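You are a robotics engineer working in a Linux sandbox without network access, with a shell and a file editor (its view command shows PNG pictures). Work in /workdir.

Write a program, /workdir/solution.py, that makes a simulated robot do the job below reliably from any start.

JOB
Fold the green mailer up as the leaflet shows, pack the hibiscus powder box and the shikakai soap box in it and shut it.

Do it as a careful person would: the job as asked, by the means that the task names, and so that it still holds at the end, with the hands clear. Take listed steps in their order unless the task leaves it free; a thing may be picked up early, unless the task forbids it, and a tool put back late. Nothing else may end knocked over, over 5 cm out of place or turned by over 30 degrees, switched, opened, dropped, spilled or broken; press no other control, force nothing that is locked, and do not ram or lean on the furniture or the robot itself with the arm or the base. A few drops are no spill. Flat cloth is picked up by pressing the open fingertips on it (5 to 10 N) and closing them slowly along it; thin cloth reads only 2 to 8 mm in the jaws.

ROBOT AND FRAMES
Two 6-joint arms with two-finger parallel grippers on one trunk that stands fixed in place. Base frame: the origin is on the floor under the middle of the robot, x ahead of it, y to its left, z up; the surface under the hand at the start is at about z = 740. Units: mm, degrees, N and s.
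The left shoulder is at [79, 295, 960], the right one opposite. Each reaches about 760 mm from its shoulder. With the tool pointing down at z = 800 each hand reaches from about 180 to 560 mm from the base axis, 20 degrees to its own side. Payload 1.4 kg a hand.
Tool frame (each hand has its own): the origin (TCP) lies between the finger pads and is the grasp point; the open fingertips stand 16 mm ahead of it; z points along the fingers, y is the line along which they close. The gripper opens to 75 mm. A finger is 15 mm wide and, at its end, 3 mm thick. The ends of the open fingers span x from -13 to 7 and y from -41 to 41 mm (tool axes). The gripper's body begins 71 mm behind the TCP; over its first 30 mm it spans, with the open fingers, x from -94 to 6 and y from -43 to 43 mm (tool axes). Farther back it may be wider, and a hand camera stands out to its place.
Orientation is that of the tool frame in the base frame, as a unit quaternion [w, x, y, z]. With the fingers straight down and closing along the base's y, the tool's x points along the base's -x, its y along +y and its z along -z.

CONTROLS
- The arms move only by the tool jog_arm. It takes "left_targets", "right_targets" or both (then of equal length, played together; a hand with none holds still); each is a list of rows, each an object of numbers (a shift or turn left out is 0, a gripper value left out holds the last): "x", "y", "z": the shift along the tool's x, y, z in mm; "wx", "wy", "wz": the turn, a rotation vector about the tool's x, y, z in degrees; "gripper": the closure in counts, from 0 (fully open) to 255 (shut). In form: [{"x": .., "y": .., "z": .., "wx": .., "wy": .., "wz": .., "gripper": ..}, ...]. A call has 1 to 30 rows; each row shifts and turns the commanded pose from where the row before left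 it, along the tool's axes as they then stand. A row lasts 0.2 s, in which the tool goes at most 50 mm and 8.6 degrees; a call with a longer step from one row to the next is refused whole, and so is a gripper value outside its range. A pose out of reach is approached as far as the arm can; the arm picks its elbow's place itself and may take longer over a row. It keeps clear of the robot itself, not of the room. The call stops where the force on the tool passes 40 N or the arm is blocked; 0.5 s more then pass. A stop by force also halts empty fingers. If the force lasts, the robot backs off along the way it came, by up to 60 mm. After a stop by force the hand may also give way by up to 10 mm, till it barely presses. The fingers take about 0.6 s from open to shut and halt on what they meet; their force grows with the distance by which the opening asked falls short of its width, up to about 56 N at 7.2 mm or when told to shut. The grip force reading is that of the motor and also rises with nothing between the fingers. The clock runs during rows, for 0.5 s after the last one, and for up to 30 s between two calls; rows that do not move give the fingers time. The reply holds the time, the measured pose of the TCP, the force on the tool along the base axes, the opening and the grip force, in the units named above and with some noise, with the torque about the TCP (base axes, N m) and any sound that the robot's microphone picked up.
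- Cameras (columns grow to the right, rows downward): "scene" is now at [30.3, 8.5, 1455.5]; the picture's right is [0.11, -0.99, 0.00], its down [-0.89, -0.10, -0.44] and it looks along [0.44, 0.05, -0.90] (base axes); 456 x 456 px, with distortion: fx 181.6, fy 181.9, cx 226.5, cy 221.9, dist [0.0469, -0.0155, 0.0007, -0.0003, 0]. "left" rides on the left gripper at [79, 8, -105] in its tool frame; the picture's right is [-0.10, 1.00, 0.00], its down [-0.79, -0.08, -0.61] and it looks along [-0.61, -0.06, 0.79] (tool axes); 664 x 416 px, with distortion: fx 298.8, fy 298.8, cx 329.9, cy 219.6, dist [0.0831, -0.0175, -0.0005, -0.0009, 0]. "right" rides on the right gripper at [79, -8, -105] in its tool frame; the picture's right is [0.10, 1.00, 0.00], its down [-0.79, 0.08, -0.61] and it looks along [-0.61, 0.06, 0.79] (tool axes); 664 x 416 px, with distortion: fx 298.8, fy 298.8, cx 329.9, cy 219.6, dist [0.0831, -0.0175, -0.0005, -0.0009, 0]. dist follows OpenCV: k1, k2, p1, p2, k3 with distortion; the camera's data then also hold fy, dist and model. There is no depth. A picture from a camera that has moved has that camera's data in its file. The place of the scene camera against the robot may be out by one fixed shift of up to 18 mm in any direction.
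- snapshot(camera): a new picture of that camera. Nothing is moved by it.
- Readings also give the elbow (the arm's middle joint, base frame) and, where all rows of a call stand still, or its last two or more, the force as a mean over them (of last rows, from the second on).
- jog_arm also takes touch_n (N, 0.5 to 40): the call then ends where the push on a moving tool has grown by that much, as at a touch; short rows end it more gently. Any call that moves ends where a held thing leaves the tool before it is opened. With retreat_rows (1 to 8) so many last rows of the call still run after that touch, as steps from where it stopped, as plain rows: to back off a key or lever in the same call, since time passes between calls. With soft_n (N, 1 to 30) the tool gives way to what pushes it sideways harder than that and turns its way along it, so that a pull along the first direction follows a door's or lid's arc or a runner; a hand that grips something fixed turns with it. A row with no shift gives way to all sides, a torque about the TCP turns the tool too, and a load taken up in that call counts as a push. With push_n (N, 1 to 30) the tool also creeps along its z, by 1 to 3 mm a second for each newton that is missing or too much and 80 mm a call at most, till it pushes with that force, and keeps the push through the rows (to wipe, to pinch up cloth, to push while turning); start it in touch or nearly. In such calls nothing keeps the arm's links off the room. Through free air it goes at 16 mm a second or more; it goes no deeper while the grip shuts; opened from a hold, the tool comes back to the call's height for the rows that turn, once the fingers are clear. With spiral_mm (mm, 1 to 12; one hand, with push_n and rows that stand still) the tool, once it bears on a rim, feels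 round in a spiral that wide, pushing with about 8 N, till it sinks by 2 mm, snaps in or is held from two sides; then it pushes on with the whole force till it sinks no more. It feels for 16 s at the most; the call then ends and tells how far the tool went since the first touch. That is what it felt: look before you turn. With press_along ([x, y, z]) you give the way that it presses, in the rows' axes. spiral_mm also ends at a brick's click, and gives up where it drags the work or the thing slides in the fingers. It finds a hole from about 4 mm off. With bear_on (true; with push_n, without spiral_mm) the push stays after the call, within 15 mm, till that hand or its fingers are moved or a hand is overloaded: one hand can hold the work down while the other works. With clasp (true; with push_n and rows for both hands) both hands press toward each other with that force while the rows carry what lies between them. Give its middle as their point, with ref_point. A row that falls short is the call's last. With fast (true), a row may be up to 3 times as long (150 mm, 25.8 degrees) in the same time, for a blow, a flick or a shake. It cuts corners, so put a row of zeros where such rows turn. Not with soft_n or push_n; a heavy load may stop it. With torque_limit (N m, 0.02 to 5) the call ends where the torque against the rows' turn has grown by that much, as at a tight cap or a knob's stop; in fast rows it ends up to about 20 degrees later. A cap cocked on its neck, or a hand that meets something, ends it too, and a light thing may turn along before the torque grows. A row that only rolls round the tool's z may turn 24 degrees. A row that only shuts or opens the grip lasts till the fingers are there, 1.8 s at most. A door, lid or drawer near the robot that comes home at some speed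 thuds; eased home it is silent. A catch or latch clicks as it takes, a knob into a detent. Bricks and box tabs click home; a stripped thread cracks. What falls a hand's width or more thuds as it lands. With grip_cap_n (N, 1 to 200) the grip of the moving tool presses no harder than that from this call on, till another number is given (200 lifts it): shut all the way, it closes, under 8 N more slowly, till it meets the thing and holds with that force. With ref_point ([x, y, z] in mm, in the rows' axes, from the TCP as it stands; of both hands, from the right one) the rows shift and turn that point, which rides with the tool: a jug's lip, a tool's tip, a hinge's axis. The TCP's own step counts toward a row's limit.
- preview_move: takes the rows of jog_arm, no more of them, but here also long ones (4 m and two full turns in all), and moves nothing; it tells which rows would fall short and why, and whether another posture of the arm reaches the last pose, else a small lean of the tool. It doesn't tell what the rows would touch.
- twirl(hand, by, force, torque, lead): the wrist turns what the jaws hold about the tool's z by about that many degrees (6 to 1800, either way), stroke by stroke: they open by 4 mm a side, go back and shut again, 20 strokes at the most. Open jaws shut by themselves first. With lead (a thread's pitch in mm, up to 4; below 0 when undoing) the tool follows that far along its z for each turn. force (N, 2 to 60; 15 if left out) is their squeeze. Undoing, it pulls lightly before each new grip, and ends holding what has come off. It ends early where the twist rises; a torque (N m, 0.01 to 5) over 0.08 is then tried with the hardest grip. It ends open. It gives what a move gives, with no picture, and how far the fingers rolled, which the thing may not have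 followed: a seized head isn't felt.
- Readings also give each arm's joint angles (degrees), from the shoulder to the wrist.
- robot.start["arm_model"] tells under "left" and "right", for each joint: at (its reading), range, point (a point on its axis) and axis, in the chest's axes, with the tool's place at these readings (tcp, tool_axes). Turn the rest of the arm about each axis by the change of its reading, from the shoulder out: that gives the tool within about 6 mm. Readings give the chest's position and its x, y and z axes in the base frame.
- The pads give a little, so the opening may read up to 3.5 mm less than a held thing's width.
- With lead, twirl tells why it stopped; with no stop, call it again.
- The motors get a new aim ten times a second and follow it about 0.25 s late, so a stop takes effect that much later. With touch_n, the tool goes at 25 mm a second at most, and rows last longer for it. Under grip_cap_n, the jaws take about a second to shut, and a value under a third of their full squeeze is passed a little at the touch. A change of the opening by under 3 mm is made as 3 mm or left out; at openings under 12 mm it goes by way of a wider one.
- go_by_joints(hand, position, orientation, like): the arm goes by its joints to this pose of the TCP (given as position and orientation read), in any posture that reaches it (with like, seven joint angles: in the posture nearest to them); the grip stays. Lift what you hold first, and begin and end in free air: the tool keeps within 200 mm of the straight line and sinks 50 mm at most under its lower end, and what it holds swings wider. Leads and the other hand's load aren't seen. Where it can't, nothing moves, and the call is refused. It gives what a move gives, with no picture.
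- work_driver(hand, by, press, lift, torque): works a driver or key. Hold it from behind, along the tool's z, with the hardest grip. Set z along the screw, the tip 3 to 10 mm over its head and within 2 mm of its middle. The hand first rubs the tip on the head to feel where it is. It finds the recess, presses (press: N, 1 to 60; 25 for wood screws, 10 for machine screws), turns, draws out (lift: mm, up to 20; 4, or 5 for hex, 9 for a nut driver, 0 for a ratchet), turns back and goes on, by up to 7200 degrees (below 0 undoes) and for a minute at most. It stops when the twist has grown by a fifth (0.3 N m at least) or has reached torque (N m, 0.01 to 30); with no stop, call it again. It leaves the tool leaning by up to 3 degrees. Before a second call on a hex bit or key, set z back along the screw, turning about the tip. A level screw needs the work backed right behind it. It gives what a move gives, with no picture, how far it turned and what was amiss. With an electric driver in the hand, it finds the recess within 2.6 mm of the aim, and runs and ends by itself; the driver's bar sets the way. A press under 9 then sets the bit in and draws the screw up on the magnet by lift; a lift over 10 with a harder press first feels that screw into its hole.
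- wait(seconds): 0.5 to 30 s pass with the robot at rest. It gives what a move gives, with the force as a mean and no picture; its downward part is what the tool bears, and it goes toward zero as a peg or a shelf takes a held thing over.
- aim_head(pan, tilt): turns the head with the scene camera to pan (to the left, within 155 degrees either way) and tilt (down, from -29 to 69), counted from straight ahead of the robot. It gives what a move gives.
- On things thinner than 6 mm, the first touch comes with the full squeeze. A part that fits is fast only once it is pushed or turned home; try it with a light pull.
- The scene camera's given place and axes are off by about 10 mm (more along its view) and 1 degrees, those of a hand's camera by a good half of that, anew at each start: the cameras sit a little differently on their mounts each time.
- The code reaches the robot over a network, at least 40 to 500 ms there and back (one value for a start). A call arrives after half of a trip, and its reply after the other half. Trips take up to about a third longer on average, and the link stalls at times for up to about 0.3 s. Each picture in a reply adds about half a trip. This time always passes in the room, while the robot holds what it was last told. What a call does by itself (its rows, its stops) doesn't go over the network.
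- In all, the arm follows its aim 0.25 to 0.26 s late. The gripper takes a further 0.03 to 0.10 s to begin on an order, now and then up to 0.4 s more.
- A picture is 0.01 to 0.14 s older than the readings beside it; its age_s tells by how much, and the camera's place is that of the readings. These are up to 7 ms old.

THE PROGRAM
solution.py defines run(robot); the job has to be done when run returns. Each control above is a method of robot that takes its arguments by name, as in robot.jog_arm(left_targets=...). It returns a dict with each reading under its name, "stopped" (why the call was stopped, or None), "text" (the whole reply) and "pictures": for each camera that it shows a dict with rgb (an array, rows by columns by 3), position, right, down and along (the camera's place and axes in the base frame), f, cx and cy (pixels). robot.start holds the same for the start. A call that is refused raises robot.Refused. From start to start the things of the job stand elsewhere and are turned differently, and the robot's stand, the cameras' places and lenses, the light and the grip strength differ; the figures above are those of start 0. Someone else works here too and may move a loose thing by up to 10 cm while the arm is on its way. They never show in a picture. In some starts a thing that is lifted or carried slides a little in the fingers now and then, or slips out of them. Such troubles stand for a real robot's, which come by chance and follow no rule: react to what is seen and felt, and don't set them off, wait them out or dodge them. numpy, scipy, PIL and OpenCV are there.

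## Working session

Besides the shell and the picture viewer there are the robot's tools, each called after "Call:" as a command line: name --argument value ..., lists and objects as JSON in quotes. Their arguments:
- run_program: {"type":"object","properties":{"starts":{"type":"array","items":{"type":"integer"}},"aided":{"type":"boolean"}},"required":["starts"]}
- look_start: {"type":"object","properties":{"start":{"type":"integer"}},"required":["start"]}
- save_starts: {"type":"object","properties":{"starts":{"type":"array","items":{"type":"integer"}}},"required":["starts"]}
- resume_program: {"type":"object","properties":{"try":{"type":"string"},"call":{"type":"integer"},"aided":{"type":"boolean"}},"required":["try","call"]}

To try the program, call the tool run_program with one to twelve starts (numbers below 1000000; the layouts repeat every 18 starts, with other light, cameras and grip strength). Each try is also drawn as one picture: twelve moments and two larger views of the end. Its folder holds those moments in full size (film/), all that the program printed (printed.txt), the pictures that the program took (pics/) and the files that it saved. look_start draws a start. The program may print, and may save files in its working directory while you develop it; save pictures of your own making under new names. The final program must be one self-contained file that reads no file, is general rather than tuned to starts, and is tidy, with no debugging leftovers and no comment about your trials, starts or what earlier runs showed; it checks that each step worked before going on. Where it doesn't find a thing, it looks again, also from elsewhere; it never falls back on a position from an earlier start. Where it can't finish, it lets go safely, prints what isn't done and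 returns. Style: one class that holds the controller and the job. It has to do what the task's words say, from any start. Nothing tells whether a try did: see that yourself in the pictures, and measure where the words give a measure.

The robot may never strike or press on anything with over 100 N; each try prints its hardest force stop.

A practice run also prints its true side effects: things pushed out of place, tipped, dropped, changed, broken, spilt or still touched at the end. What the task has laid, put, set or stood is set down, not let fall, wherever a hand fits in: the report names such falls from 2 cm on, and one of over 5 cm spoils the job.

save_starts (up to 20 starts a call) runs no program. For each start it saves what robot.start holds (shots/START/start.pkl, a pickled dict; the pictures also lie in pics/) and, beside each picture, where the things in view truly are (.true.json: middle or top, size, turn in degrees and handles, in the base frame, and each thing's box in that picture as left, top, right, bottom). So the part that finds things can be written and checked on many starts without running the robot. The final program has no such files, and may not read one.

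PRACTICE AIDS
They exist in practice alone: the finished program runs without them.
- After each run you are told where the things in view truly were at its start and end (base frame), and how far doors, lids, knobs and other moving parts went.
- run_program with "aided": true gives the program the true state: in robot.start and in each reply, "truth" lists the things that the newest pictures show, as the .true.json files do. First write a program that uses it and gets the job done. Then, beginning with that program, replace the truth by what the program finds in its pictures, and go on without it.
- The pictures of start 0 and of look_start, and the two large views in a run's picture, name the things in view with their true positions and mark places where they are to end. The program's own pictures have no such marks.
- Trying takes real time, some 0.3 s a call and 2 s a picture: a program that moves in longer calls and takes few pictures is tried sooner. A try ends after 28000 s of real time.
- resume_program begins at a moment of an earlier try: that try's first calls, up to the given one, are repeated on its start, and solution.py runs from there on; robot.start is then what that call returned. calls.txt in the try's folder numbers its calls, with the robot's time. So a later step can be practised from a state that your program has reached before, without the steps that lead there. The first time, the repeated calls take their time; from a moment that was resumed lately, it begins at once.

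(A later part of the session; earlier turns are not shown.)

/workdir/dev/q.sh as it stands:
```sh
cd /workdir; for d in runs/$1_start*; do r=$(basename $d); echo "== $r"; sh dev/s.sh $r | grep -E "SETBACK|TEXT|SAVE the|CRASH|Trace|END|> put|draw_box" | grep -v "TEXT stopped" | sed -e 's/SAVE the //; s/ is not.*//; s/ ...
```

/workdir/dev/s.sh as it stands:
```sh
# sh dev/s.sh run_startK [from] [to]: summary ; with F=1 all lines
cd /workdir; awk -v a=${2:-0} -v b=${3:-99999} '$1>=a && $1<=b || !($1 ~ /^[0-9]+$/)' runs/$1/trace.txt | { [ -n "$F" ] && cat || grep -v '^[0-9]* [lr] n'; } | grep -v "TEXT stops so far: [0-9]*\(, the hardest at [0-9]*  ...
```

Call:
run_program --starts '[80,66,69,70,95,97,29,20]' --aided true

```text
start 80: the program ran to its end; ended at 2197 s after 974 calls; force stops 0; side effects: none; picture: runs/091_start80/film.png
truly, at the start (base frame, mm): green mailer middle [321.0, -131.0, 741.0], turned -169.0 degrees; hibiscus powder box middle [611.0, 100.0, 749.0], turned -8.0 degrees; green mailer inside top [321.0, -135.0, 743.0], turned -169.0 degrees; shikakai soap box middle [449.0, 91.0, 749.0], turned -59.0 degrees; green mailer back wall middle [337.0, -218.0, 741.0], turned to -0.0 degrees (shut 90.0, open 0.0); green mailer left back ear middle [450.0, -194.0, 741.0], turned to 0.0 degrees (shut 90.0, open 0.0); green mailer lid middle [354.0, -302.0, 741.0], turned to -0.0 degrees (shut 90.0, open 0.0); green mailer left outer wall middle [443.0, -107.0, 741.0], turned to -0.0 degrees (shut 90.0, open 0.0); green mailer right back ear middle [224.0, -238.0, 741.0], turned to 0.0 degrees (shut 90.0, open 0.0); green mailer left lid wing middle [457.0, -282.0, 741.0], turned to 0.0 degrees (shut 90.0, open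 0.0); green mailer front wall middle [304.0, -45.0, 741.0], turned to 0.0 degrees (shut 90.0, open 0.0); green mailer right outer wall middle [198.0, -155.0, 741.0], turned to -0.0 degrees (shut 90.0, open 0.0); green mailer left wall top middle [477.0, -100.0, 741.0], turned to 0.0 degrees (shut 90.0, open 0.0); green mailer right lid wing middle [251.0, -323.0, 741.0], turned to 0.0 degrees (shut 90.0, open 0.0); green mailer left front ear middle [417.0, -24.0, 741.0], turned to -0.0 degrees (shut 90.0, open 0.0); green mailer left inner wall middle [511.0, -94.0, 741.0], turned to 0.0 degrees (shut 90.0, open 0.0)
truly, at the end (base frame, mm): green mailer left wall top middle [500.0, 130.0, 805.0], turned to 80.9 degrees (shut 90.0, open 0.0); green mailer front wall middle [414.0, 67.0, 773.0], turned to 89.2 degrees (shut 90.0, open 0.0); green mailer tuck flap middle [417.0, 66.0, 772.0], turned to 88.5 degrees (shut 90.0, open 0.0); green mailer right wall top middle [433.0, -38.0, 805.0], turned to 78.8 degrees (shut 90.0, open 0.0); green mailer left lid wing middle [497.0, 120.0, 779.0], turned to 93.7 degrees (shut 90.0, open 0.0); green mailer left inner wall middle [499.0, 126.0, 775.0], turned to 98.4 degrees (shut 90.0, open 0.0); green mailer left outer wall middle [501.0, 133.0, 773.0], turned to 89.6 degrees (shut 90.0, open 0.0); green mailer right front ear middle [403.0, -26.0, 772.0], turned to 89.5 degrees (shut 90.0, open 0.0); green mailer lid middle [467.0, 46.0, 802.0], turned to 91.1 degrees (shut 90.0, open 0.0); green mailer right outer wall middle [432.0, -41.0, 773.0], turned to 89.7 degrees (shut 90.0, open 0.0); green mailer right inner wall middle [434.0, -34.0, 775.0], turned to 100.4 degrees (shut 90.0, open 0.0); mailer leaflet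 middle [540.0, -481.0, 873.0], turned -131.0 degrees; green mailer right lid wing middle [437.0, -30.0, 779.0], turned to 91.9 degrees (shut 90.0, open 0.0); uniform shorts middle [122.0, -619.0, 767.0], its own corners (two of the hem, then the upper outer ends) [[149.0, -641.0, 746.0], [159.0, -648.0, 753.0], [91.0, -671.0, 745.0], [43.0, -564.0, 747.0]], the middle of its top edge [8.0, -647.0, 749.0], 34% lying open
truly, parts that move: green mailer back wall turns from 90 (shut) to 0 (open) degrees: -0 at the start, -0.1 to 92.4 on the way, 91.2 at the end; green mailer left back ear turns from 90 (shut) to 0 (open) degrees: 0 at the start, -12.5 to 145.5 on the way, 89.5 at the end; green mailer lid turns from 90 (shut) to 0 (open) degrees: -0 at the start, -1.7 to 91.2 on the way, 91.1 at the end; green mailer left outer wall turns from 90 (shut) to 0 (open) degrees: -0 at the start, -0.1 to 90.4 on the way, 89.6 at the end; green mailer right back ear turns from 90 (shut) to 0 (open) degrees: 0 at the start, -12.5 to 142.4 on the way, 89.5 at the end; green mailer left lid wing turns from 90 (shut) to 0 (open) degrees: 0 at the start, -3.1 to 156.7 on the way, 93.7 at the end; green mailer front wall turns from 90 (shut) to 0 (open) degrees: 0 at the start, 0 to 144.6 on the way, 89.2 at the end; green mailer right outer wall turns from 90 (shut) to 0 (open) degrees: -0 at the start, -0.1 to 90.5 on the way, 89.7 at the end

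start 66: the program ran to its end; ended at 2351 s after 924 calls; force stops 0; side effects: none; picture: runs/091_start66/film.png
truly, at the start (base frame, mm): green mailer middle [317.0, -98.0, 741.0], turned -108.0 degrees; hibiscus powder box middle [682.0, 15.0, 749.0], turned -136.0 degrees; green mailer inside top [321.0, -99.0, 743.0], turned -108.0 degrees; shikakai soap box middle [516.0, 36.0, 749.0], turned 60.0 degrees; green mailer right back ear middle [364.0, -234.0, 741.0], turned to 0.0 degrees (shut 90.0, open 0.0); green mailer right outer wall middle [279.0, -217.0, 741.0], turned to -0.0 degrees (shut 90.0, open 0.0); green mailer back wall middle [401.0, -125.0, 741.0], turned to -0.0 degrees (shut 90.0, open 0.0); green mailer right wall top middle [268.0, -250.0, 741.0], turned to 0.0 degrees (shut 90.0, open 0.0); green mailer right lid wing middle [451.0, -252.0, 741.0], turned to 0.0 degrees (shut 90.0, open 0.0); green mailer right inner wall middle [257.0, -283.0, 741.0], turned to 0.0 degrees (shut 90.0, open 0.0); green mailer lid middle [483.0, -152.0, 741.0], turned to -0.0 degrees (shut 90.0, open 0.0); green mailer right front ear middle [199.0, -181.0, 741.0], turned to -0.0 degrees (shut 90.0, open 0.0); green mailer left inner wall middle [377.0, 87.0, 741.0], turned to 0.0 degrees (shut 90.0, open 0.0); green mailer front wall middle [234.0, -71.0, 741.0], turned to 0.0 degrees (shut 90.0, open 0.0); green mailer left wall top middle [367.0, 54.0, 741.0], turned to 0.0 degrees (shut 90.0, open 0.0); green mailer left front ear middle [270.0, 38.0, 741.0], turned to -0.0 degrees (shut 90.0, open 0.0)
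truly, at the end (base frame, mm): green mailer middle [443.0, -18.0, 741.0], turned -111.0 degrees; hibiscus powder box middle [440.0, -48.0, 752.0], turned 160.0 degrees; shikakai soap box middle [464.0, 9.0, 752.0], turned -19.0 degrees; green mailer right wall top middle [411.0, -103.0, 805.0], turned to 80.4 degrees (shut 90.0, open 0.0); green mailer right lid wing middle [413.0, -93.0, 786.0], turned to 92.2 degrees (shut 90.0, open 0.0); green mailer right outer wall middle [410.0, -106.0, 773.0], turned to 89.6 degrees (shut 90.0, open 0.0); green mailer right inner wall middle [412.0, -99.0, 775.0], turned to 98.9 degrees (shut 90.0, open 0.0); green mailer left front ear middle [445.0, 77.0, 772.0], turned to 89.5 degrees (shut 90.0, open 0.0); green mailer left wall top middle [475.0, 66.0, 805.0], turned to 83.1 degrees (shut 90.0, open 0.0); green mailer lid middle [444.0, -18.0, 809.0], turned to 84.4 degrees (shut 90.0, open 0.0); green mailer tuck flap middle [393.0, 1.0, 785.0], turned to 94.8 degrees (shut 90.0, open 0.0); green mailer left lid wing middle [470.0, 57.0, 786.0], turned to 93.9 degrees (shut 90.0, open 0.0); green mailer front wall middle [390.0, 2.0, 773.0], turned to 89.4 degrees (shut 90.0, open 0.0); green mailer left outer wall middle [476.0, 69.0, 773.0], turned to 89.6 degrees (shut 90.0, open 0.0); green mailer left inner wall middle [474.0, 63.0, 774.0], turned to 96.2 degrees (shut 90.0, open 0.0); green mailer back wall middle [495.0, -38.0, 773.0], turned to 90.9 degrees (shut 90.0, open 0.0)
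truly, parts that move: green mailer right back ear turns from 90 (shut) to 0 (open) degrees: 0 at the start, -11.4 to 139.5 on the way, 89.5 at the end; green mailer right outer wall turns from 90 (shut) to 0 (open) degrees: -0 at the start, -0.4 to 90.5 on the way, 89.6 at the end; green mailer back wall turns from 90 (shut) to 0 (open) degrees: -0 at the start, -0.1 to 92.4 on the way, 90.9 at the end; green mailer right wall top turns from 90 (shut) to 0 (open) degrees: 0 at the start, -2.4 to 95.7 on the way, 80.4 at the end; green mailer right lid wing turns from 90 (shut) to 0 (open) degrees: 0 at the start, 0 to 154.6 on the way, 92.2 at the end; green mailer right inner wall turns from 90 (shut) to 0 (open) degrees: 0 at the start, -0.1 to 110.6 on the way, 98.9 at the end; green mailer lid turns from 90 (shut) to 0 (open) degrees: -0 at the start, -2.2 to 91.5 on the way, 84.4 at the end; green mailer right front ear turns from 90 (shut) to 0 (open) degrees: -0 at the start, -21.2 to 158.5 on the way, 89.5 at the end

start 69: the program ran to its end; ended at 2347 s after 941 calls; force stops 0; side effects: none; picture: runs/091_start69/film.png
truly, at the start (base frame, mm): green mailer middle [303.0, -90.0, 741.0], turned -149.0 degrees; hibiscus powder box middle [582.0, 21.0, 749.0], turned 86.0 degrees; green mailer inside top [305.0, -93.0, 743.0], turned -149.0 degrees; shikakai soap box middle [508.0, 120.0, 749.0], turned 151.0 degrees; green mailer back wall middle [349.0, -165.0, 741.0], turned to -0.0 degrees (shut 90.0, open 0.0); green mailer lid middle [394.0, -239.0, 741.0], turned to -0.0 degrees (shut 90.0, open 0.0); green mailer right back ear middle [250.0, -224.0, 741.0], turned to 0.0 degrees (shut 90.0, open 0.0); green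 mailer right lid wing middle [305.0, -294.0, 741.0], turned to 0.0 degrees (shut 90.0, open 0.0); green mailer tuck flap middle [437.0, -309.0, 741.0], turned to -0.0 degrees (shut 90.0, open 0.0); green mailer right outer wall middle [197.0, -155.0, 741.0], turned to -0.0 degrees (shut 90.0, open 0.0); green mailer left back ear middle [447.0, -104.0, 741.0], turned to 0.0 degrees (shut 90.0, open 0.0); green mailer left lid wing middle [484.0, -184.0, 741.0], turned to 0.0 degrees (shut 90.0, open 0.0); green mailer left outer wall middle [410.0, -25.0, 741.0], turned to -0.0 degrees (shut 90.0, open 0.0); green mailer front wall middle [258.0, -15.0, 741.0], turned to 0.0 degrees (shut 90.0, open 0.0); green mailer left wall top middle [440.0, -6.0, 741.0], turned to 0.0 degrees (shut 90.0, open 0.0); green mailer left front ear middle [356.0, 44.0, 741.0], turned to -0.0 degrees (shut 90.0, open 0.0)
truly, at the end (base frame, mm): green mailer middle [437.0, -8.0, 741.0], turned -108.0 degrees; green mailer right wall top middle [408.0, -93.0, 805.0], turned to 79.4 degrees (shut 90.0, open 0.0); green mailer right outer wall middle [407.0, -96.0, 773.0], turned to 89.7 degrees (shut 90.0, open 0.0); green mailer right inner wall middle [409.0, -90.0, 775.0], turned to 99.9 degrees (shut 90.0, open 0.0); green mailer right lid wing middle [412.0, -85.0, 779.0], turned to 92.5 degrees (shut 90.0, open 0.0); green mailer left front ear middle [435.0, 88.0, 772.0], turned to 89.5 degrees (shut 90.0, open 0.0); green mailer left wall top middle [465.0, 78.0, 805.0], turned to 81.1 degrees (shut 90.0, open 0.0); green mailer left outer wall middle [466.0, 81.0, 773.0], turned to 89.6 degrees (shut 90.0, open 0.0); green mailer left lid wing middle [463.0, 69.0, 779.0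], turned to 93.1 degrees (shut 90.0, open 0.0); green mailer left inner wall middle [464.0, 74.0, 775.0], turned to 98.2 degrees (shut 90.0, open 0.0); green mailer front wall middle [383.0, 10.0, 773.0], turned to 89.2 degrees (shut 90.0, open 0.0); green mailer tuck flap middle [385.0, 9.0, 772.0], turned to 88.4 degrees (shut 90.0, open 0.0); green mailer lid middle [437.0, -8.0, 802.0], turned to 91.2 degrees (shut 90.0, open 0.0); green mailer back wall middle [490.0, -25.0, 773.0], turned to 91.2 degrees (shut 90.0, open 0.0); uniform shorts middle [122.0, -619.0, 767.0], its own corners (two of the hem, then the upper outer ends) [[149.0, -641.0, 746.0], [159.0, -648.0, 753.0], [91.0, -671.0, 745.0], [43.0, -564.0, 747.0]], the middle of its top edge [8.0, -647.0, 749.0], 34% lying open
truly, parts that move: green mailer back wall turns from 90 (shut) to 0 (open) degrees: -0 at the start, -0.1 to 92.4 on the way, 91.2 at the end; green mailer lid turns from 90 (shut) to 0 (open) degrees: -0 at the start, -2.2 to 91.2 on the way, 91.2 at the end; green mailer right back ear turns from 90 (shut) to 0 (open) degrees: 0 at the start, -13.2 to 142.1 on the way, 89.5 at the end; green mailer right lid wing turns from 90 (shut) to 0 (open) degrees: 0 at the start, -0.3 to 155 on the way, 92.5 at the end; green mailer tuck flap turns from 90 (shut) to 0 (open) degrees: -0 at the start, -0 to 143.5 on the way, 88.4 at the end; green mailer right outer wall turns from 90 (shut) to 0 (open) degrees: -0 at the start, -0.3 to 90.5 on the way, 89.7 at the end; green mailer left back ear turns from 90 (shut) to 0 (open) degrees: 0 at the start, -13.2 to 147.9 on the way, 89.5 at the end; green mailer left lid wing turns from 90 (shut) to 0 (open) degrees: 0 at the start, -1.8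 to 155.8 on the way, 93.1 at the end

start 70: the program ran to its end; ended at 2459 s after 916 calls; force stops 0; side effects: none; picture: runs/091_start70/film.png
truly, at the start (base frame, mm): green mailer middle [314.0, -149.0, 741.0], turned 156.0 degrees; hibiscus powder box middle [501.0, 6.0, 749.0], turned -79.0 degrees; green mailer inside top [313.0, -153.0, 743.0], turned 156.0 degrees; shikakai soap box middle [533.0, 198.0, 749.0], turned -52.0 degrees; green mailer left outer wall middle [429.0, -199.0, 741.0], turned to -0.0 degrees (shut 90.0, open 0.0); green mailer left wall top middle [461.0, -213.0, 741.0], turned to 0.0 degrees (shut 90.0, open 0.0); green mailer left back ear middle [385.0, -274.0, 741.0], turned to 0.0 degrees (shut 90.0, open 0.0); green mailer left front ear middle [454.0, -115.0, 741.0], turned to -0.0 degrees (shut 90.0, open 0.0); green mailer back wall middle [279.0, -230.0, 741.0], turned to -0.0 degrees (shut 90.0, open 0.0); green mailer left inner wall middle [492.0, -226.0, 741.0], turned to 0.0 degrees (shut 90.0, open 0.0); green mailer front wall middle [349.0, -68.0, 741.0], turned to 0.0 degrees (shut 90.0, open 0.0); green mailer left lid wing middle [341.0, -351.0, 741.0], turned to 0.0 degrees (shut 90.0, open 0.0); green mailer lid middle [245.0, -309.0, 741.0], turned to -0.0 degrees (shut 90.0, open 0.0); green mailer right outer wall middle [200.0, -99.0, 741.0], turned to -0.0 degrees (shut 90.0, open 0.0); green mailer right back ear middle [174.0, -182.0, 741.0], turned to 0.0 degrees (shut 90.0, open 0.0); green mailer right front ear middle [243.0, -24.0, 741.0], turned to -0.0 degrees (shut 90.0, open 0.0)
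truly, at the end (base frame, mm): green mailer right wall top middle [429.0, -87.0, 805.0], turned to 79.6 degrees (shut 90.0, open 0.0); green mailer right outer wall middle [428.0, -90.0, 773.0], turned to 89.7 degrees (shut 90.0, open 0.0); green mailer right inner wall middle [430.0, -84.0, 775.0], turned to 99.7 degrees (shut 90.0, open 0.0); green mailer right lid wing middle [432.0, -79.0, 779.0], turned to 92.5 degrees (shut 90.0, open 0.0); green mailer left front ear middle [446.0, 95.0, 772.0], turned to 89.5 degrees (shut 90.0, open 0.0); green mailer left wall top middle [477.0, 87.0, 805.0], turned to 81.1 degrees (shut 90.0, open 0.0); green mailer left outer wall middle [478.0, 90.0, 773.0], turned to 89.6 degrees (shut 90.0, open 0.0); green mailer left lid wing middle [475.0, 78.0, 779.0], turned to 92.5 degrees (shut 90.0, open 0.0); green mailer left inner wall middle [476.0, 83.0, 775.0], turned to 98.1 degrees (shut 90.0, open 0.0); green mailer front wall middle [398.0, 15.0, 773.0], turned to 89.2 degrees (shut 90.0, open 0.0); green mailer tuck flap middle [401.0, 14.0, 772.0], turned to 88.4 degrees (shut 90.0, open 0.0); green mailer lid middle [453.0, 0.0, 802.0], turned to 91.2 degrees (shut 90.0, open 0.0); mailer leaflet middle [608.0, -391.0, 873.0], turned -134.0 degrees; uniform shorts middle [122.0, -619.0, 767.0], its own corners (two of the hem, then the upper outer ends) [[149.0, -641.0, 746.0], [159.0, -648.0, 753.0], [91.0, -671.0, 745.0], [43.0, -564.0, 747.0]], the middle of its top edge [8.0, -647.0, 749.0], 34% lying open
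truly, parts that move: green mailer left outer wall turns from 90 (shut) to 0 (open) degrees: -0 at the start, -0.1 to 90.4 on the way, 89.6 at the end; green mailer left wall top turns from 90 (shut) to 0 (open) degrees: 0 at the start, -2.6 to 97.6 on the way, 81.1 at the end; green mailer left back ear turns from 90 (shut) to 0 (open) degrees: 0 at the start, -13 to 144.8 on the way, 89.5 at the end; green mailer left front ear turns from 90 (shut) to 0 (open) degrees: -0 at the start, -19.5 to 164.1 on the way, 89.5 at the end; green mailer back wall turns from 90 (shut) to 0 (open) degrees: -0 at the start, -0.2 to 92.4 on the way, 91.2 at the end; green mailer left inner wall turns from 90 (shut) to 0 (open) degrees: 0 at the start, -0.2 to 109.5 on the way, 98.1 at the end; green mailer front wall turns from 90 (shut) to 0 (open) degrees: 0 at the start, 0 to 145 on the way, 89.2 at the end; green mailer left lid wing turns from 90 (shut) to 0 (open) degrees: 0 at the start, -4.2 to 154.6 on the way, 92.5 at the end

start 95: the program ran to its end; ended at 2564 s after 1111 calls; force stops 0; side effects: none; picture: runs/091_start95/film.png
truly, at the start (base frame, mm): green mailer middle [382.0, -173.0, 741.0], turned 140.0 degrees; hibiscus powder box middle [564.0, 13.0, 749.0], turned 111.0 degrees; green mailer inside top [379.0, -177.0, 743.0], turned 140.0 degrees; shikakai soap box middle [405.0, 106.0, 749.0], turned -162.0 degrees; green mailer right front ear middle [349.0, -33.0, 741.0], turned to -0.0 degrees (shut 90.0, open 0.0); green mailer right inner wall middle [233.0, -49.0, 741.0], turned to 0.0 degrees (shut 90.0, open 0.0); green mailer right wall top middle [259.0, -71.0, 741.0], turned to 0.0 degrees (shut 90.0,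 open 0.0); green mailer back wall middle [325.0, -241.0, 741.0], turned to -0.0 degrees (shut 90.0, open 0.0); green mailer right outer wall middle [286.0, -93.0, 741.0], turned to -0.0 degrees (shut 90.0, open 0.0); green mailer lid middle [270.0, -307.0, 741.0], turned to -0.0 degrees (shut 90.0, open 0.0); green mailer right back ear middle [238.0, -166.0, 741.0], turned to 0.0 degrees (shut 90.0, open 0.0); green mailer left back ear middle [415.0, -314.0, 741.0], turned to 0.0 degrees (shut 90.0, open 0.0); green mailer front wall middle [438.0, -106.0, 741.0], turned to 0.0 degrees (shut 90.0, open 0.0); green mailer right lid wing middle [189.0, -240.0, 741.0], turned to 0.0 degrees (shut 90.0, open 0.0); green mailer left lid wing middle [351.0, -375.0, 741.0], turned to 0.0 degrees (shut 90.0, open 0.0); green mailer left outer wall middle [478.0, -254.0, 741.0], turned to -0.0 degrees (shut 90.0, open 0.0)
truly, at the end (base frame, mm): green mailer right wall top middle [439.0, -176.0, 805.0], turned to 78.6 degrees (shut 90.0, open 0.0); green mailer right front ear middle [408.0, -184.0, 772.0], turned to 89.5 degrees (shut 90.0, open 0.0); green mailer front wall middle [363.0, -102.0, 773.0], turned to 89.4 degrees (shut 90.0, open 0.0); green mailer tuck flap middle [366.0, -101.0, 773.0], turned to 88.9 degrees (shut 90.0, open 0.0); green mailer right lid wing middle [438.0, -167.0, 780.0], turned to 93.6 degrees (shut 90.0, open 0.0); green mailer right inner wall middle [438.0, -173.0, 775.0], turned to 100.6 degrees (shut 90.0, open 0.0); green mailer right outer wall middle [440.0, -180.0, 773.0], turned to 89.7 degrees (shut 90.0, open 0.0); green mailer lid middle [419.0, -89.0, 803.0], turned to 90.7 degrees (shut 90.0, open 0.0); green mailer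 left wall top middle [397.0, -1.0, 805.0], turned to 80.7 degrees (shut 90.0, open 0.0); green mailer left lid wing middle [400.0, -10.0, 780.0], turned to 93.9 degrees (shut 90.0, open 0.0); green mailer back wall middle [473.0, -76.0, 773.0], turned to 90.9 degrees (shut 90.0, open 0.0); green mailer left inner wall middle [398.0, -5.0, 775.0], turned to 98.5 degrees (shut 90.0, open 0.0); green mailer left outer wall middle [396.0, 2.0, 773.0], turned to 89.6 degrees (shut 90.0, open 0.0); mailer leaflet middle [590.0, -424.0, 873.0], turned -135.0 degrees
truly, parts that move: green mailer right front ear turns from 90 (shut) to 0 (open) degrees: -0 at the start, -22.7 to 157.1 on the way, 89.5 at the end; green mailer right inner wall turns from 90 (shut) to 0 (open) degrees: 0 at the start, -0.1 to 111.1 on the way, 100.6 at the end; green mailer right wall top turns from 90 (shut) to 0 (open) degrees: 0 at the start, -2 to 90.2 on the way, 78.6 at the end; green mailer back wall turns from 90 (shut) to 0 (open) degrees: -0 at the start, -0.1 to 92.4 on the way, 90.9 at the end; green mailer right outer wall turns from 90 (shut) to 0 (open) degrees: -0 at the start, -0.4 to 90.5 on the way, 89.7 at the end; green mailer lid turns from 90 (shut) to 0 (open) degrees: -0 at the start, -2.2 to 91.5 on the way, 90.7 at the end; green mailer right back ear turns from 90 (shut) to 0 (open) degrees: 0 at the start, -12.1 to 147.1 on the way, 89.5 at the end; green mailer left back ear turns from 90 (shut) to 0 (open) degrees: 0 at the start, -12.1 to 145.4 on the way, 89.5 at the end

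start 97: the program ran to its end; ended at 2089 s after 944 calls; force stops 0; side effects: none; picture: runs/091_start97/film.png
truly, at the start (base frame, mm): green mailer middle [287.0, -96.0, 741.0], turned -145.0 degrees; hibiscus powder box middle [584.0, -135.0, 749.0], turned 93.0 degrees; green mailer inside top [289.0, -99.0, 743.0], turned -145.0 degrees; shikakai soap box middle [493.0, 98.0, 749.0], turned -2.0 degrees; green mailer left front ear middle [331.0, 41.0, 741.0], turned to -0.0 degrees (shut 90.0, open 0.0); green mailer left outer wall middle [389.0, -24.0, 741.0], turned to -0.0 degrees (shut 90.0, open 0.0); green mailer left wall top middle [417.0, -4.0, 741.0], turned to 0.0 degrees (shut 90.0, open 0.0); green mailer front wall middle [236.0, -24.0, 741.0], turned to 0.0 degrees (shut 90.0, open 0.0); green mailer left inner wall middle [445.0, 16.0, 741.0], turned to 0.0 degrees (shut 90.0, open 0.0); green mailer back wall middle [337.0, -168.0, 741.0], turned to -0.0 degrees (shut 90.0, open 0.0); green mailer right back ear middle [243.0, -233.0, 741.0], turned to 0.0 degrees (shut 90.0, open 0.0); green mailer right outer wall middle [184.0, -168.0, 741.0], turned to -0.0 degrees (shut 90.0, open 0.0); green mailer lid middle [387.0, -239.0, 741.0], turned to -0.0 degrees (shut 90.0, open 0.0); green mailer left back ear middle [431.0, -101.0, 741.0], turned to 0.0 degrees (shut 90.0, open 0.0); green mailer right lid wing middle [301.0, -299.0, 741.0], turned to 0.0 degrees (shut 90.0, open 0.0); green mailer left lid wing middle [473.0, -178.0, 741.0], turned to 0.0 degrees (shut 90.0, open 0.0)
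truly, at the end (base frame, mm): green mailer middle [422.0, -53.0, 741.0], turned -71.0 degrees; green mailer right wall top middle [452.0, -138.0, 805.0], turned to 79.9 degrees (shut 90.0, open 0.0); green mailer right front ear middle [422.0, -148.0, 772.0], turned to 89.5 degrees (shut 90.0, open 0.0); green mailer front wall middle [369.0, -71.0, 773.0], turned to 89.4 degrees (shut 90.0, open 0.0); green mailer tuck flap middle [371.0, -70.0, 774.0], turned to 89.0 degrees (shut 90.0, open 0.0); green mailer right lid wing middle [450.0, -129.0, 780.0], turned to 92.4 degrees (shut 90.0, open 0.0); green mailer right outer wall middle [453.0, -141.0, 773.0], turned to 89.6 degrees (shut 90.0, open 0.0); green mailer right inner wall middle [451.0, -134.0, 775.0], turned to 99.4 degrees (shut 90.0, open 0.0); green mailer left wall top middle [392.0, 33.0, 805.0], turned to 83.0 degrees (shut 90.0, open 0.0); green mailer lid middle [423.0, -52.0, 803.0], turned to 90.6 degrees (shut 90.0, open 0.0); green mailer left outer wall middle [391.0, 36.0, 773.0], turned to 89.6 degrees (shut 90.0, open 0.0); green mailer left inner wall middle [394.0, 29.0, 774.0], turned to 96.3 degrees (shut 90.0, open 0.0); green mailer left lid wing middle [396.0, 24.0, 780.0], turned to 93.0 degrees (shut 90.0, open 0.0); green mailer back wall middle [475.0, -34.0, 773.0], turned to 90.9 degrees (shut 90.0, open 0.0); mailer leaflet middle [598.0, -427.0, 873.0], turned -134.0 degrees
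truly, parts that move: green mailer left front ear turns from 90 (shut) to 0 (open) degrees: -0 at the start, -20.3 to 160.1 on the way, 89.5 at the end; green mailer left outer wall turns from 90 (shut) to 0 (open) degrees: -0 at the start, -0.1 to 90.4 on the way, 89.6 at the end; green mailer left wall top turns from 90 (shut) to 0 (open) degrees: 0 at the start, -2.5 to 99.1 on the way, 83 at the end; green mailer front wall turns from 90 (shut) to 0 (open) degrees: 0 at the start, 0 to 145.3 on the way, 89.4 at the end; green mailer left inner wall turns from 90 (shut) to 0 (open) degrees: 0 at the start, -0.1 to 110.9 on the way, 96.3 at the end; green mailer back wall turns from 90 (shut) to 0 (open) degrees: -0 at the start, -0.1 to 92 on the way, 90.9 at the end; green mailer right back ear turns from 90 (shut) to 0 (open) degrees: 0 at the start, -12.1 to 141.9 on the way, 89.5 at the end; green mailer right outer wall turns from 90 (shut) to 0 (open) degrees: -0 at the start, -0.1 to 90.5 on the way, 89.6 at the end

start 29: the program ran to its end; ended at 2077 s after 936 calls; force stops 0; side effects: none; picture: runs/091_start29/film.png
truly, at the start (base frame, mm): green mailer middle [461.0, -266.0, 741.0], turned 95.0 degrees; hibiscus powder box middle [598.0, 135.0, 749.0], turned -169.0 degrees; green mailer inside top [457.0, -267.0, 743.0], turned 95.0 degrees; shikakai soap box middle [588.0, -36.0, 749.0], turned -136.0 degrees; uniform shorts middle [263.0, -619.0, 767.0], its own corners (two of the hem, then the upper outer ends) [[290.0, -641.0, 746.0], [301.0, -648.0, 753.0], [232.0, -671.0, 745.0], [184.0, -564.0, 747.0]], the middle of its top edge [150.0, -647.0, 749.0], 34% lying open; washing tray middle [253.0,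 -628.0, 762.0], turned -135.0 degrees; folded uniform shorts middle [43.0, -492.0, 763.0], turned -135.0 degrees; green mailer left lid wing middle [295.0, -386.0, 741.0], turned to 0.0 degrees (shut 90.0, open 0.0); green mailer left back ear middle [384.0, -388.0, 741.0], turned to 0.0 degrees (shut 90.0, open 0.0); green mailer tuck flap middle [204.0, -287.0, 741.0], turned to 0.0 degrees (shut 90.0, open 0.0); green mailer lid middle [287.0, -281.0, 741.0], turned to -0.0 degrees (shut 90.0, open 0.0); green mailer left inner wall middle [476.0, -460.0, 741.0], turned to 0.0 degrees (shut 90.0, open 0.0); green mailer left wall top middle [474.0, -426.0, 741.0], turned to 0.0 degrees (shut 90.0, open 0.0); green mailer left outer wall middle [471.0, -391.0, 741.0], turned to -0.0 degrees (shut 90.0, open 0.0); green mailer back wall middle [373.0, -274.0, 741.0], turned to -0.0 degrees (shut 90.0, open 0.0); green mailer right lid wing middle [278.0, -176.0, 741.0], turned to 0.0 degrees (shut 90.0, open 0.0)
truly, at the end (base frame, mm): green mailer left wall top middle [415.0, 61.0, 805.0], turned to 80.7 degrees (shut 90.0, open 0.0); green mailer right front ear middle [447.0, -120.0, 772.0], turned to 89.5 degrees (shut 90.0, open 0.0); green mailer right wall top middle [477.0, -109.0, 805.0], turned to 77.9 degrees (shut 90.0, open 0.0); green mailer left front ear middle [385.0, 50.0, 772.0], turned to 89.5 degrees (shut 90.0, open 0.0); green mailer left outer wall middle [414.0, 64.0, 773.0], turned to 89.6 degrees (shut 90.0, open 0.0); folded uniform shorts middle [43.0, -492.0, 763.0], turned -135.0 degrees; green mailer front wall middle [392.0, -43.0, 773.0], turned to 89.5 degrees (shut 90.0, open 0.0); green mailer tuck flap middle [395.0, -42.0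, 773.0], turned to 88.7 degrees (shut 90.0, open 0.0); green mailer left inner wall middle [416.0, 57.0, 775.0], turned to 98.6 degrees (shut 90.0, open 0.0); green mailer left lid wing middle [419.0, 52.0, 780.0], turned to 93.5 degrees (shut 90.0, open 0.0); green mailer right lid wing middle [474.0, -100.0, 779.0], turned to 93.2 degrees (shut 90.0, open 0.0); green mailer right outer wall middle [478.0, -112.0, 773.0], turned to 89.7 degrees (shut 90.0, open 0.0); green mailer right inner wall middle [475.0, -105.0, 775.0], turned to 101.3 degrees (shut 90.0, open 0.0); green mailer lid middle [446.0, -24.0, 803.0], turned to 91.0 degrees (shut 90.0, open 0.0); uniform shorts middle [263.0, -619.0, 767.0], its own corners (two of the hem, then the upper outer ends) [[290.0, -641.0, 746.0], [301.0, -648.0, 753.0], [232.0, -671.0, 745.0], [184.0, -564.0, 747.0]], the middle of its top edge [150.0, -647.0, 749.0], 34% lying open; washing tray middle [253.0, -628.0, 762.0], turned -135.0 degrees
truly, parts that move: green mailer left lid wing turns from 90 (shut) to 0 (open) degrees: 0 at the start, 0 to 156.5 on the way, 93.5 at the end; green mailer left back ear turns from 90 (shut) to 0 (open) degrees: 0 at the start, -10.7 to 145.3 on the way, 89.5 at the end; green mailer tuck flap turns from 90 (shut) to 0 (open) degrees: 0 at the start, 0 to 142.1 on the way, 88.7 at the end; green mailer lid turns from 90 (shut) to 0 (open) degrees: -0 at the start, -2.9 to 91.5 on the way, 91 at the end; green mailer left inner wall turns from 90 (shut) to 0 (open) degrees: 0 at the start, 0 to 109.6 on the way, 98.6 at the end; green mailer left wall top turns from 90 (shut) to 0 (open) degrees: 0 at the start, -2 to 99.2 on the way, 80.7 at the end; green mailer left outer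 wall turns from 90 (shut) to 0 (open) degrees: -0 at the start, -0.1 to 90.3 on the way, 89.6 at the end; green mailer back wall turns from 90 (shut) to 0 (open) degrees: -0 at the start, -0.1 to 92.4 on the way, 90.9 at the end

start 20: the program ran to its end; ended at 2097 s after 875 calls; force stops 0; side effects: none; picture: runs/091_start20/film.png
truly, at the start (base frame, mm): green mailer middle [307.0, -15.0, 741.0], turned -108.0 degrees; hibiscus powder box middle [332.0, 310.0, 749.0], turned -19.0 degrees; green mailer inside top [311.0, -16.0, 743.0], turned -108.0 degrees; shikakai soap box middle [278.0, 211.0, 749.0], turned -140.0 degrees; green mailer front wall middle [224.0, 12.0, 741.0], turned to 0.0 degrees (shut 90.0, open 0.0); green mailer right front ear middle [190.0, -97.0, 741.0], turned to -0.0 degrees (shut 90.0, open 0.0); green mailer left front ear middle [260.0, 121.0, 741.0], turned to -0.0 degrees (shut 90.0, open 0.0); green mailer back wall middle [391.0, -42.0, 741.0], turned to -0.0 degrees (shut 90.0, open 0.0); green mailer right outer wall middle [269.0, -134.0, 741.0], turned to -0.0 degrees (shut 90.0, open 0.0); green mailer left outer wall middle [346.0, 104.0, 741.0], turned to -0.0 degrees (shut 90.0, open 0.0); green mailer right wall top middle [258.0, -167.0, 741.0], turned to 0.0 degrees (shut 90.0, open 0.0); green mailer left wall top middle [356.0, 138.0, 741.0], turned to 0.0 degrees (shut 90.0, open 0.0); green mailer right back ear middle [355.0, -151.0, 741.0], turned to 0.0 degrees (shut 90.0, open 0.0); green mailer left back ear middle [425.0, 68.0, 741.0], turned to 0.0 degrees (shut 90.0, open 0.0); green mailer left inner wall middle [367.0, 170.0, 741.0], turned to 0.0 degrees (shut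 90.0, open 0.0); green mailer right inner wall middle [248.0, -199.0, 741.0], turned to 0.0 degrees (shut 90.0, open 0.0)
truly, at the end (base frame, mm): green mailer middle [482.0, -63.0, 741.0], turned -128.0 degrees; green mailer right wall top middle [426.0, -134.0, 805.0], turned to 82.0 degrees (shut 90.0, open 0.0); green mailer right outer wall middle [424.0, -136.0, 773.0], turned to 89.6 degrees (shut 90.0, open 0.0); green mailer right lid wing middle [432.0, -127.0, 779.0], turned to 91.7 degrees (shut 90.0, open 0.0); green mailer right inner wall middle [428.0, -131.0, 774.0], turned to 97.3 degrees (shut 90.0, open 0.0); green mailer lid middle [482.0, -63.0, 803.0], turned to 90.9 degrees (shut 90.0, open 0.0); green mailer tuck flap middle [439.0, -30.0, 773.0], turned to 88.7 degrees (shut 90.0, open 0.0); green mailer front wall middle [437.0, -28.0, 773.0], turned to 89.5 degrees (shut 90.0, open 0.0); green mailer back wall middle [526.0, -98.0, 773.0], turned to 90.9 degrees (shut 90.0, open 0.0); folded uniform shorts middle [328.0, -617.0, 763.0], turned -90.0 degrees; folded uniform shorts middle [316.0, -627.0, 747.0], turned -91.0 degrees
truly, parts that move: green mailer front wall turns from 90 (shut) to 0 (open) degrees: 0 at the start, 0 to 145.3 on the way, 89.5 at the end; green mailer right front ear turns from 90 (shut) to 0 (open) degrees: -0 at the start, -20.4 to 156.5 on the way, 89.5 at the end; green mailer left front ear turns from 90 (shut) to 0 (open) degrees: -0 at the start, -20.4 to 160 on the way, 89.5 at the end; green mailer back wall turns from 90 (shut) to 0 (open) degrees: -0 at the start, -0.1 to 91.3 on the way, 90.9 at the end; green mailer right outer wall turns from 90 (shut) to 0 (open) degrees: -0 at the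 start, -0.1 to 90.5 on the way, 89.6 at the end; green mailer left outer wall turns from 90 (shut) to 0 (open) degrees: -0 at the start, -0.4 to 90.3 on the way, 89.6 at the end; green mailer right wall top turns from 90 (shut) to 0 (open) degrees: 0 at the start, -2.8 to 93 on the way, 82 at the end; green mailer left wall top turns from 90 (shut) to 0 (open) degrees: 0 at the start, -2.6 to 98.9 on the way, 80.7 at the end
```

```bash
cd /workdir; for d in runs/091_start*; do r=$(basename $d); echo "== $r $(grep -E "SETBACK|TEXT|CRASH|Trace" $d/trace.txt | grep -v "TEXT stop" | sed 's/; the commanded.*//; s/ powder box//; s/ soap box//' | cut -c1-90 | tr '\n' ';') | $(grep PREP $d/trace.txt | cut -d' ' -f3,4 | uniq -d | tr '\n' ',') $(cat $d/printed.txt | head -2)"; done; n=$(grep "> squeeze_flap tuck" runs/091_start66/trace.txt | head -1 | cut -d' ' -f1); F=1 W=150 sh dev/s.sh 091_start66 $((n+4)) 930 | grep -v " fly " | grep -v " n1 "
```

```text
== 091_start20 51 TEXT left hand out of reach, approached as far as the arm can: row 3 (row 3: the arm wo;51 SETBACK a move fell short;52 TEXT left hand out of reach, approached as far as the arm can: row 8 (row 8: the arm wo;52 SETBACK a move fell short;53 TEXT left hand out of reach, approached as far as the arm can: row 8 (row 8: the arm wo;53 SETBACK a move fell short;54 TEXT left hand out of reach, approached as far as the arm can: row 8 (row 8: the arm wo;54 SETBACK a move fell short; | lid is, 
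== 091_start29 259 SETBACK the fingers came down on the shikakai;647 SETBACK the fingers came down on the hibiscus;846 TEXT right hand out of reach, approached as far as the arm can: row 6 (row 6: the arm ;925 SETBACK the hand is held up by something; | hibiscus powde,lid is, 
== 091_start66 567 SETBACK stopped in row 7 (left hand): the held thing left the tool; | left side,lid is, 
== 091_start69 676 SETBACK the fingers came down on the shikakai; | shikakai soap, 
== 091_start70 678 SETBACK stopped in row 1 (left hand): the held thing left the tool; | shikakai soap, 
== 091_start80 227 SETBACK stopped in row 4 (left hand): the held thing left the tool;891 SETBACK the tuck flap did not fold; | lid is, 
== 091_start95 713 TEXT left hand out of reach, approached as far as the arm can: row 5 (row 5: the arm w;780 SETBACK there is no place to look from; | hibiscus powde,lid is, 
== 091_start97  | lid is, 
873 r n18 g20,35,180 e4,-8,-5 F-0,2,6 op74.9/0 mv-4.9,2.9,0.2 b=91 lid=16 tuck=70  
874 r n7 g20,40,154 e4,-18,19 F3,-3,12 op44.5/2 mv-4.9,2.9,0.2 lid=11 tuck=81  
875 r n5 g20,46,147 e2,-17,2 F1,-1,4 op32.9/0 mv-4.9,2.9,0.2 lid=9 tuck=128  
876 r n2 g20,46,147 e1,-17,0 F-2,3,5 op33.1/1 mv-4.9,2.9,0.2 tuck=131  
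877 l n12 g-42,-57,116 e3,-2,-5 F0,3,-1 op30.4/0 mv-4.9,2.9,0.2   
879 r n2 g20,37,145 e1,-13,-6 F-2,2,2 op33.1/1 mv-4.9,2.9,0.2 lid=11 tuck=138  
880 r n3 g20,28,142 e1,-9,-7 F-4,5,3 op33.1/2 mv-4.9,2.9,0.2 lid=15  
881 r n3 g20,19,138 e1,-7,-7 F-4,4,2 op33.3/3 mv-4.9,2.9,0.2 lid=19 tuck=140  
882 r n3 g20,11,133 e2,-6,-7 F-2,3,3 op33.3/2 mv-4.5,2.0,0.2 lid=25  
883 r n3 g20,3,127 e3,-8,-7 F-1,2,3 op33.5/2 mv-2.5,-0.4,-0.8 lid=31  
884 r n3 g20,-4,121 e4,-7,-6 F-1,1,2 op33.1/2 mv-1.7,-2.3,-0.8 lid=36  
885 r n3 g20,-10,113 e4,-6,-6 F1,0,3 op33.1/2 mv-1.7,-2.3,-0.8 lid=43  
886 r n3 g20,-15,105 e3,-6,-6 F0,0,4 op33.3/2 mv-1.7,-2.3,-0.8 lid=50  
887 r n3 g20,-19,97 e3,-4,-7 F1,-1,4 op33.1/2 mv-3.0,-1.7,-0.8 lid=57  
888 r n3 g20,-22,88 e3,-4,-7 F-2,-1,4 op33.1/2 mv-3.0,-1.7,-0.8 lid=64  
889 l n17 g-45,13,150 e-3,-2,-1 F-1,-1,1 op0.0/35 mv-3.0,-1.7,-0.8   
890 l n2 g-45,-6,108 e-1,-2,-6 F-0,4,1 op0.0/35 mv-3.0,-1.7,-0.8   
894 l n8 g-45,-12,95 e-1,5,1 F0,-4,1 op0.0/35 mv-3.0,-1.7,-0.8   
895 r n22 g55,-46,138 e-1,-4,1 F-0,0,-1 op41.2/0 mv-2.5,-0.4,1.2 tuck=105  
896 l n23 g-45,-18,62 e-1,-1,3 F-0,-0,11 op0.0/35 mv-3.0,-1.7,1.2 lid=91 tuck=88  
899 l n43 g-45,-17,79 e0,1,-1 F0,2,0 op0.0/34 mv-3.0,-1.7,1.2   
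900 l n2 g-45,-6,137 e-0,-0,-1 F1,-4,-0 op0.0/35 mv-3.0,-1.7,1.2   
906 LOOK 0.73 6s 437,-19,-111 mv-3.7,3.7,-0.1 f=89 b=92 lid=85/91 tuck=91/88 [R] wR=93 oL=89 tL=82 iL=98 beL=90 feL=90 wL=92
907 PREP lid is not shu 437,-19,-111 1 right leeway 14 1s
907 SAVE prepared t2280 real1665
908 l n17 g-45,-12,131 e-2,-3,-1 F-2,3,-0 op0.0/35 mv-3.7,3.7,-0.1   
910 l n2 g-45,-16,85 e-3,1,1 F-0,1,1 op0.0/34 mv-3.7,3.7,-0.1   
912 l n24 g-45,-18,62 e-2,-10,2 F-1,-1,16 op0.0/35 mv-3.7,3.7,-0.1   
915 l n44 g-45,-17,79 e2,-2,-4 F-0,0,-1 op0.0/35 mv-3.1,5.0,-0.1 lid=86 tuck=93  
916 l n2 g-45,-6,137 e1,-1,-5 F-0,-2,-1 op0.0/35 mv-3.1,5.0,-0.1 lid=84 tuck=95  
921 LOOK 0.72 4s 439,-22,-111 mv-5.5,2.3,0.1 f=89 b=92 lid=89/84 tuck=87/95 oR=89 tR=82 iR=98 beR=90 feR=90 wR=93 oL=89 tL=82 iL=98 beL=90 feL=90 wL=9
921 > recover
924 END real1698
```

```bash
cd /workdir && wc -l src/*.py && ls dev && cat dev/s.sh && cat dev/q.sh
```

```text
   380 src/a_geometry.py
   392 src/b_vision.py
   462 src/c_control.py
   245 src/d_looking.py
   445 src/e_placing.py
   537 src/f_folding.py
     4 src/g_run.py
  2465 total
an.py
b.sh
build.sh
bx.py
calib.py
cam.py
crop.py
ctl.py
devwrap.py
dr.sh
dry.py
e1.py
e10.py
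e11.py
e12.py
e13.py
e14.py
e15.py
e16.py
e17.py
e18.py
e19.py
e2.py
e20.py
e21.py
e22.py
e23.py
e24.py
e25.py
e26.py
e27.py
e28.py
e29.py
e3.py
e30.py
e31.py
e32.py
e33.py
e34.py
e35.py
e36.py
e37.py
e38.py
e39.py
e4.py
e40.py
e41.py
e42.py
e43.py
e44.py
e45.py
e46.py
e5.py
e6.py
e7.py
e8.py
e9.py
ed.py
fe.py
geom.py
kin.py
lib0.py
lt.py
lv.py
m1.py
m2.py
main.py
model.py
mont.py
mp.py
off.py
pl.py
prim.py
q.sh
rb.py
s.sh
t1.py
t2.py
t3.py
t4.py
t5.py
t6.py
v1.py
v2.py
v3.py
v4.py
v5.py
vis0.py
vt.py
zero.py
# sh dev/s.sh run_startK [from] [to]: summary ; with F=1 all lines
cd /workdir; awk -v a=${2:-0} -v b=${3:-99999} '$1>=a && $1<=b || !($1 ~ /^[0-9]+$/)' runs/$1/trace.txt | { [ -n "$F" ] && cat || grep -v '^[0-9]* [lr] n'; } | grep -v "TEXT stops so far: [0-9]*\(, the hardest at [0-9]* N\)\?$" | sed -e 's/ oR=90 tR=82 iR=98 beR=90 feR=90/ [R]/; s/ oL=90 tL=82 iL=98 beL=90 feL=90/ [L]/; s/front=/f=/; s/back=/b=/' | cut -c1-${W:-170}
cd /workdir; for d in runs/$1_start*; do r=$(basename $d); echo "== $r"; sh dev/s.sh $r | grep -E "SETBACK|TEXT|SAVE the|CRASH|Trace|END|> put|draw_box" | grep -v "TEXT stopped" | sed -e 's/SAVE the //; s/ is not.*//; s/ are not.*//; s/; the commanded.*//; s/ powder box//; s/ soap box//; s/(the readings.*//' | cut -c1-110 | tr '\n' ';'; echo; done
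```

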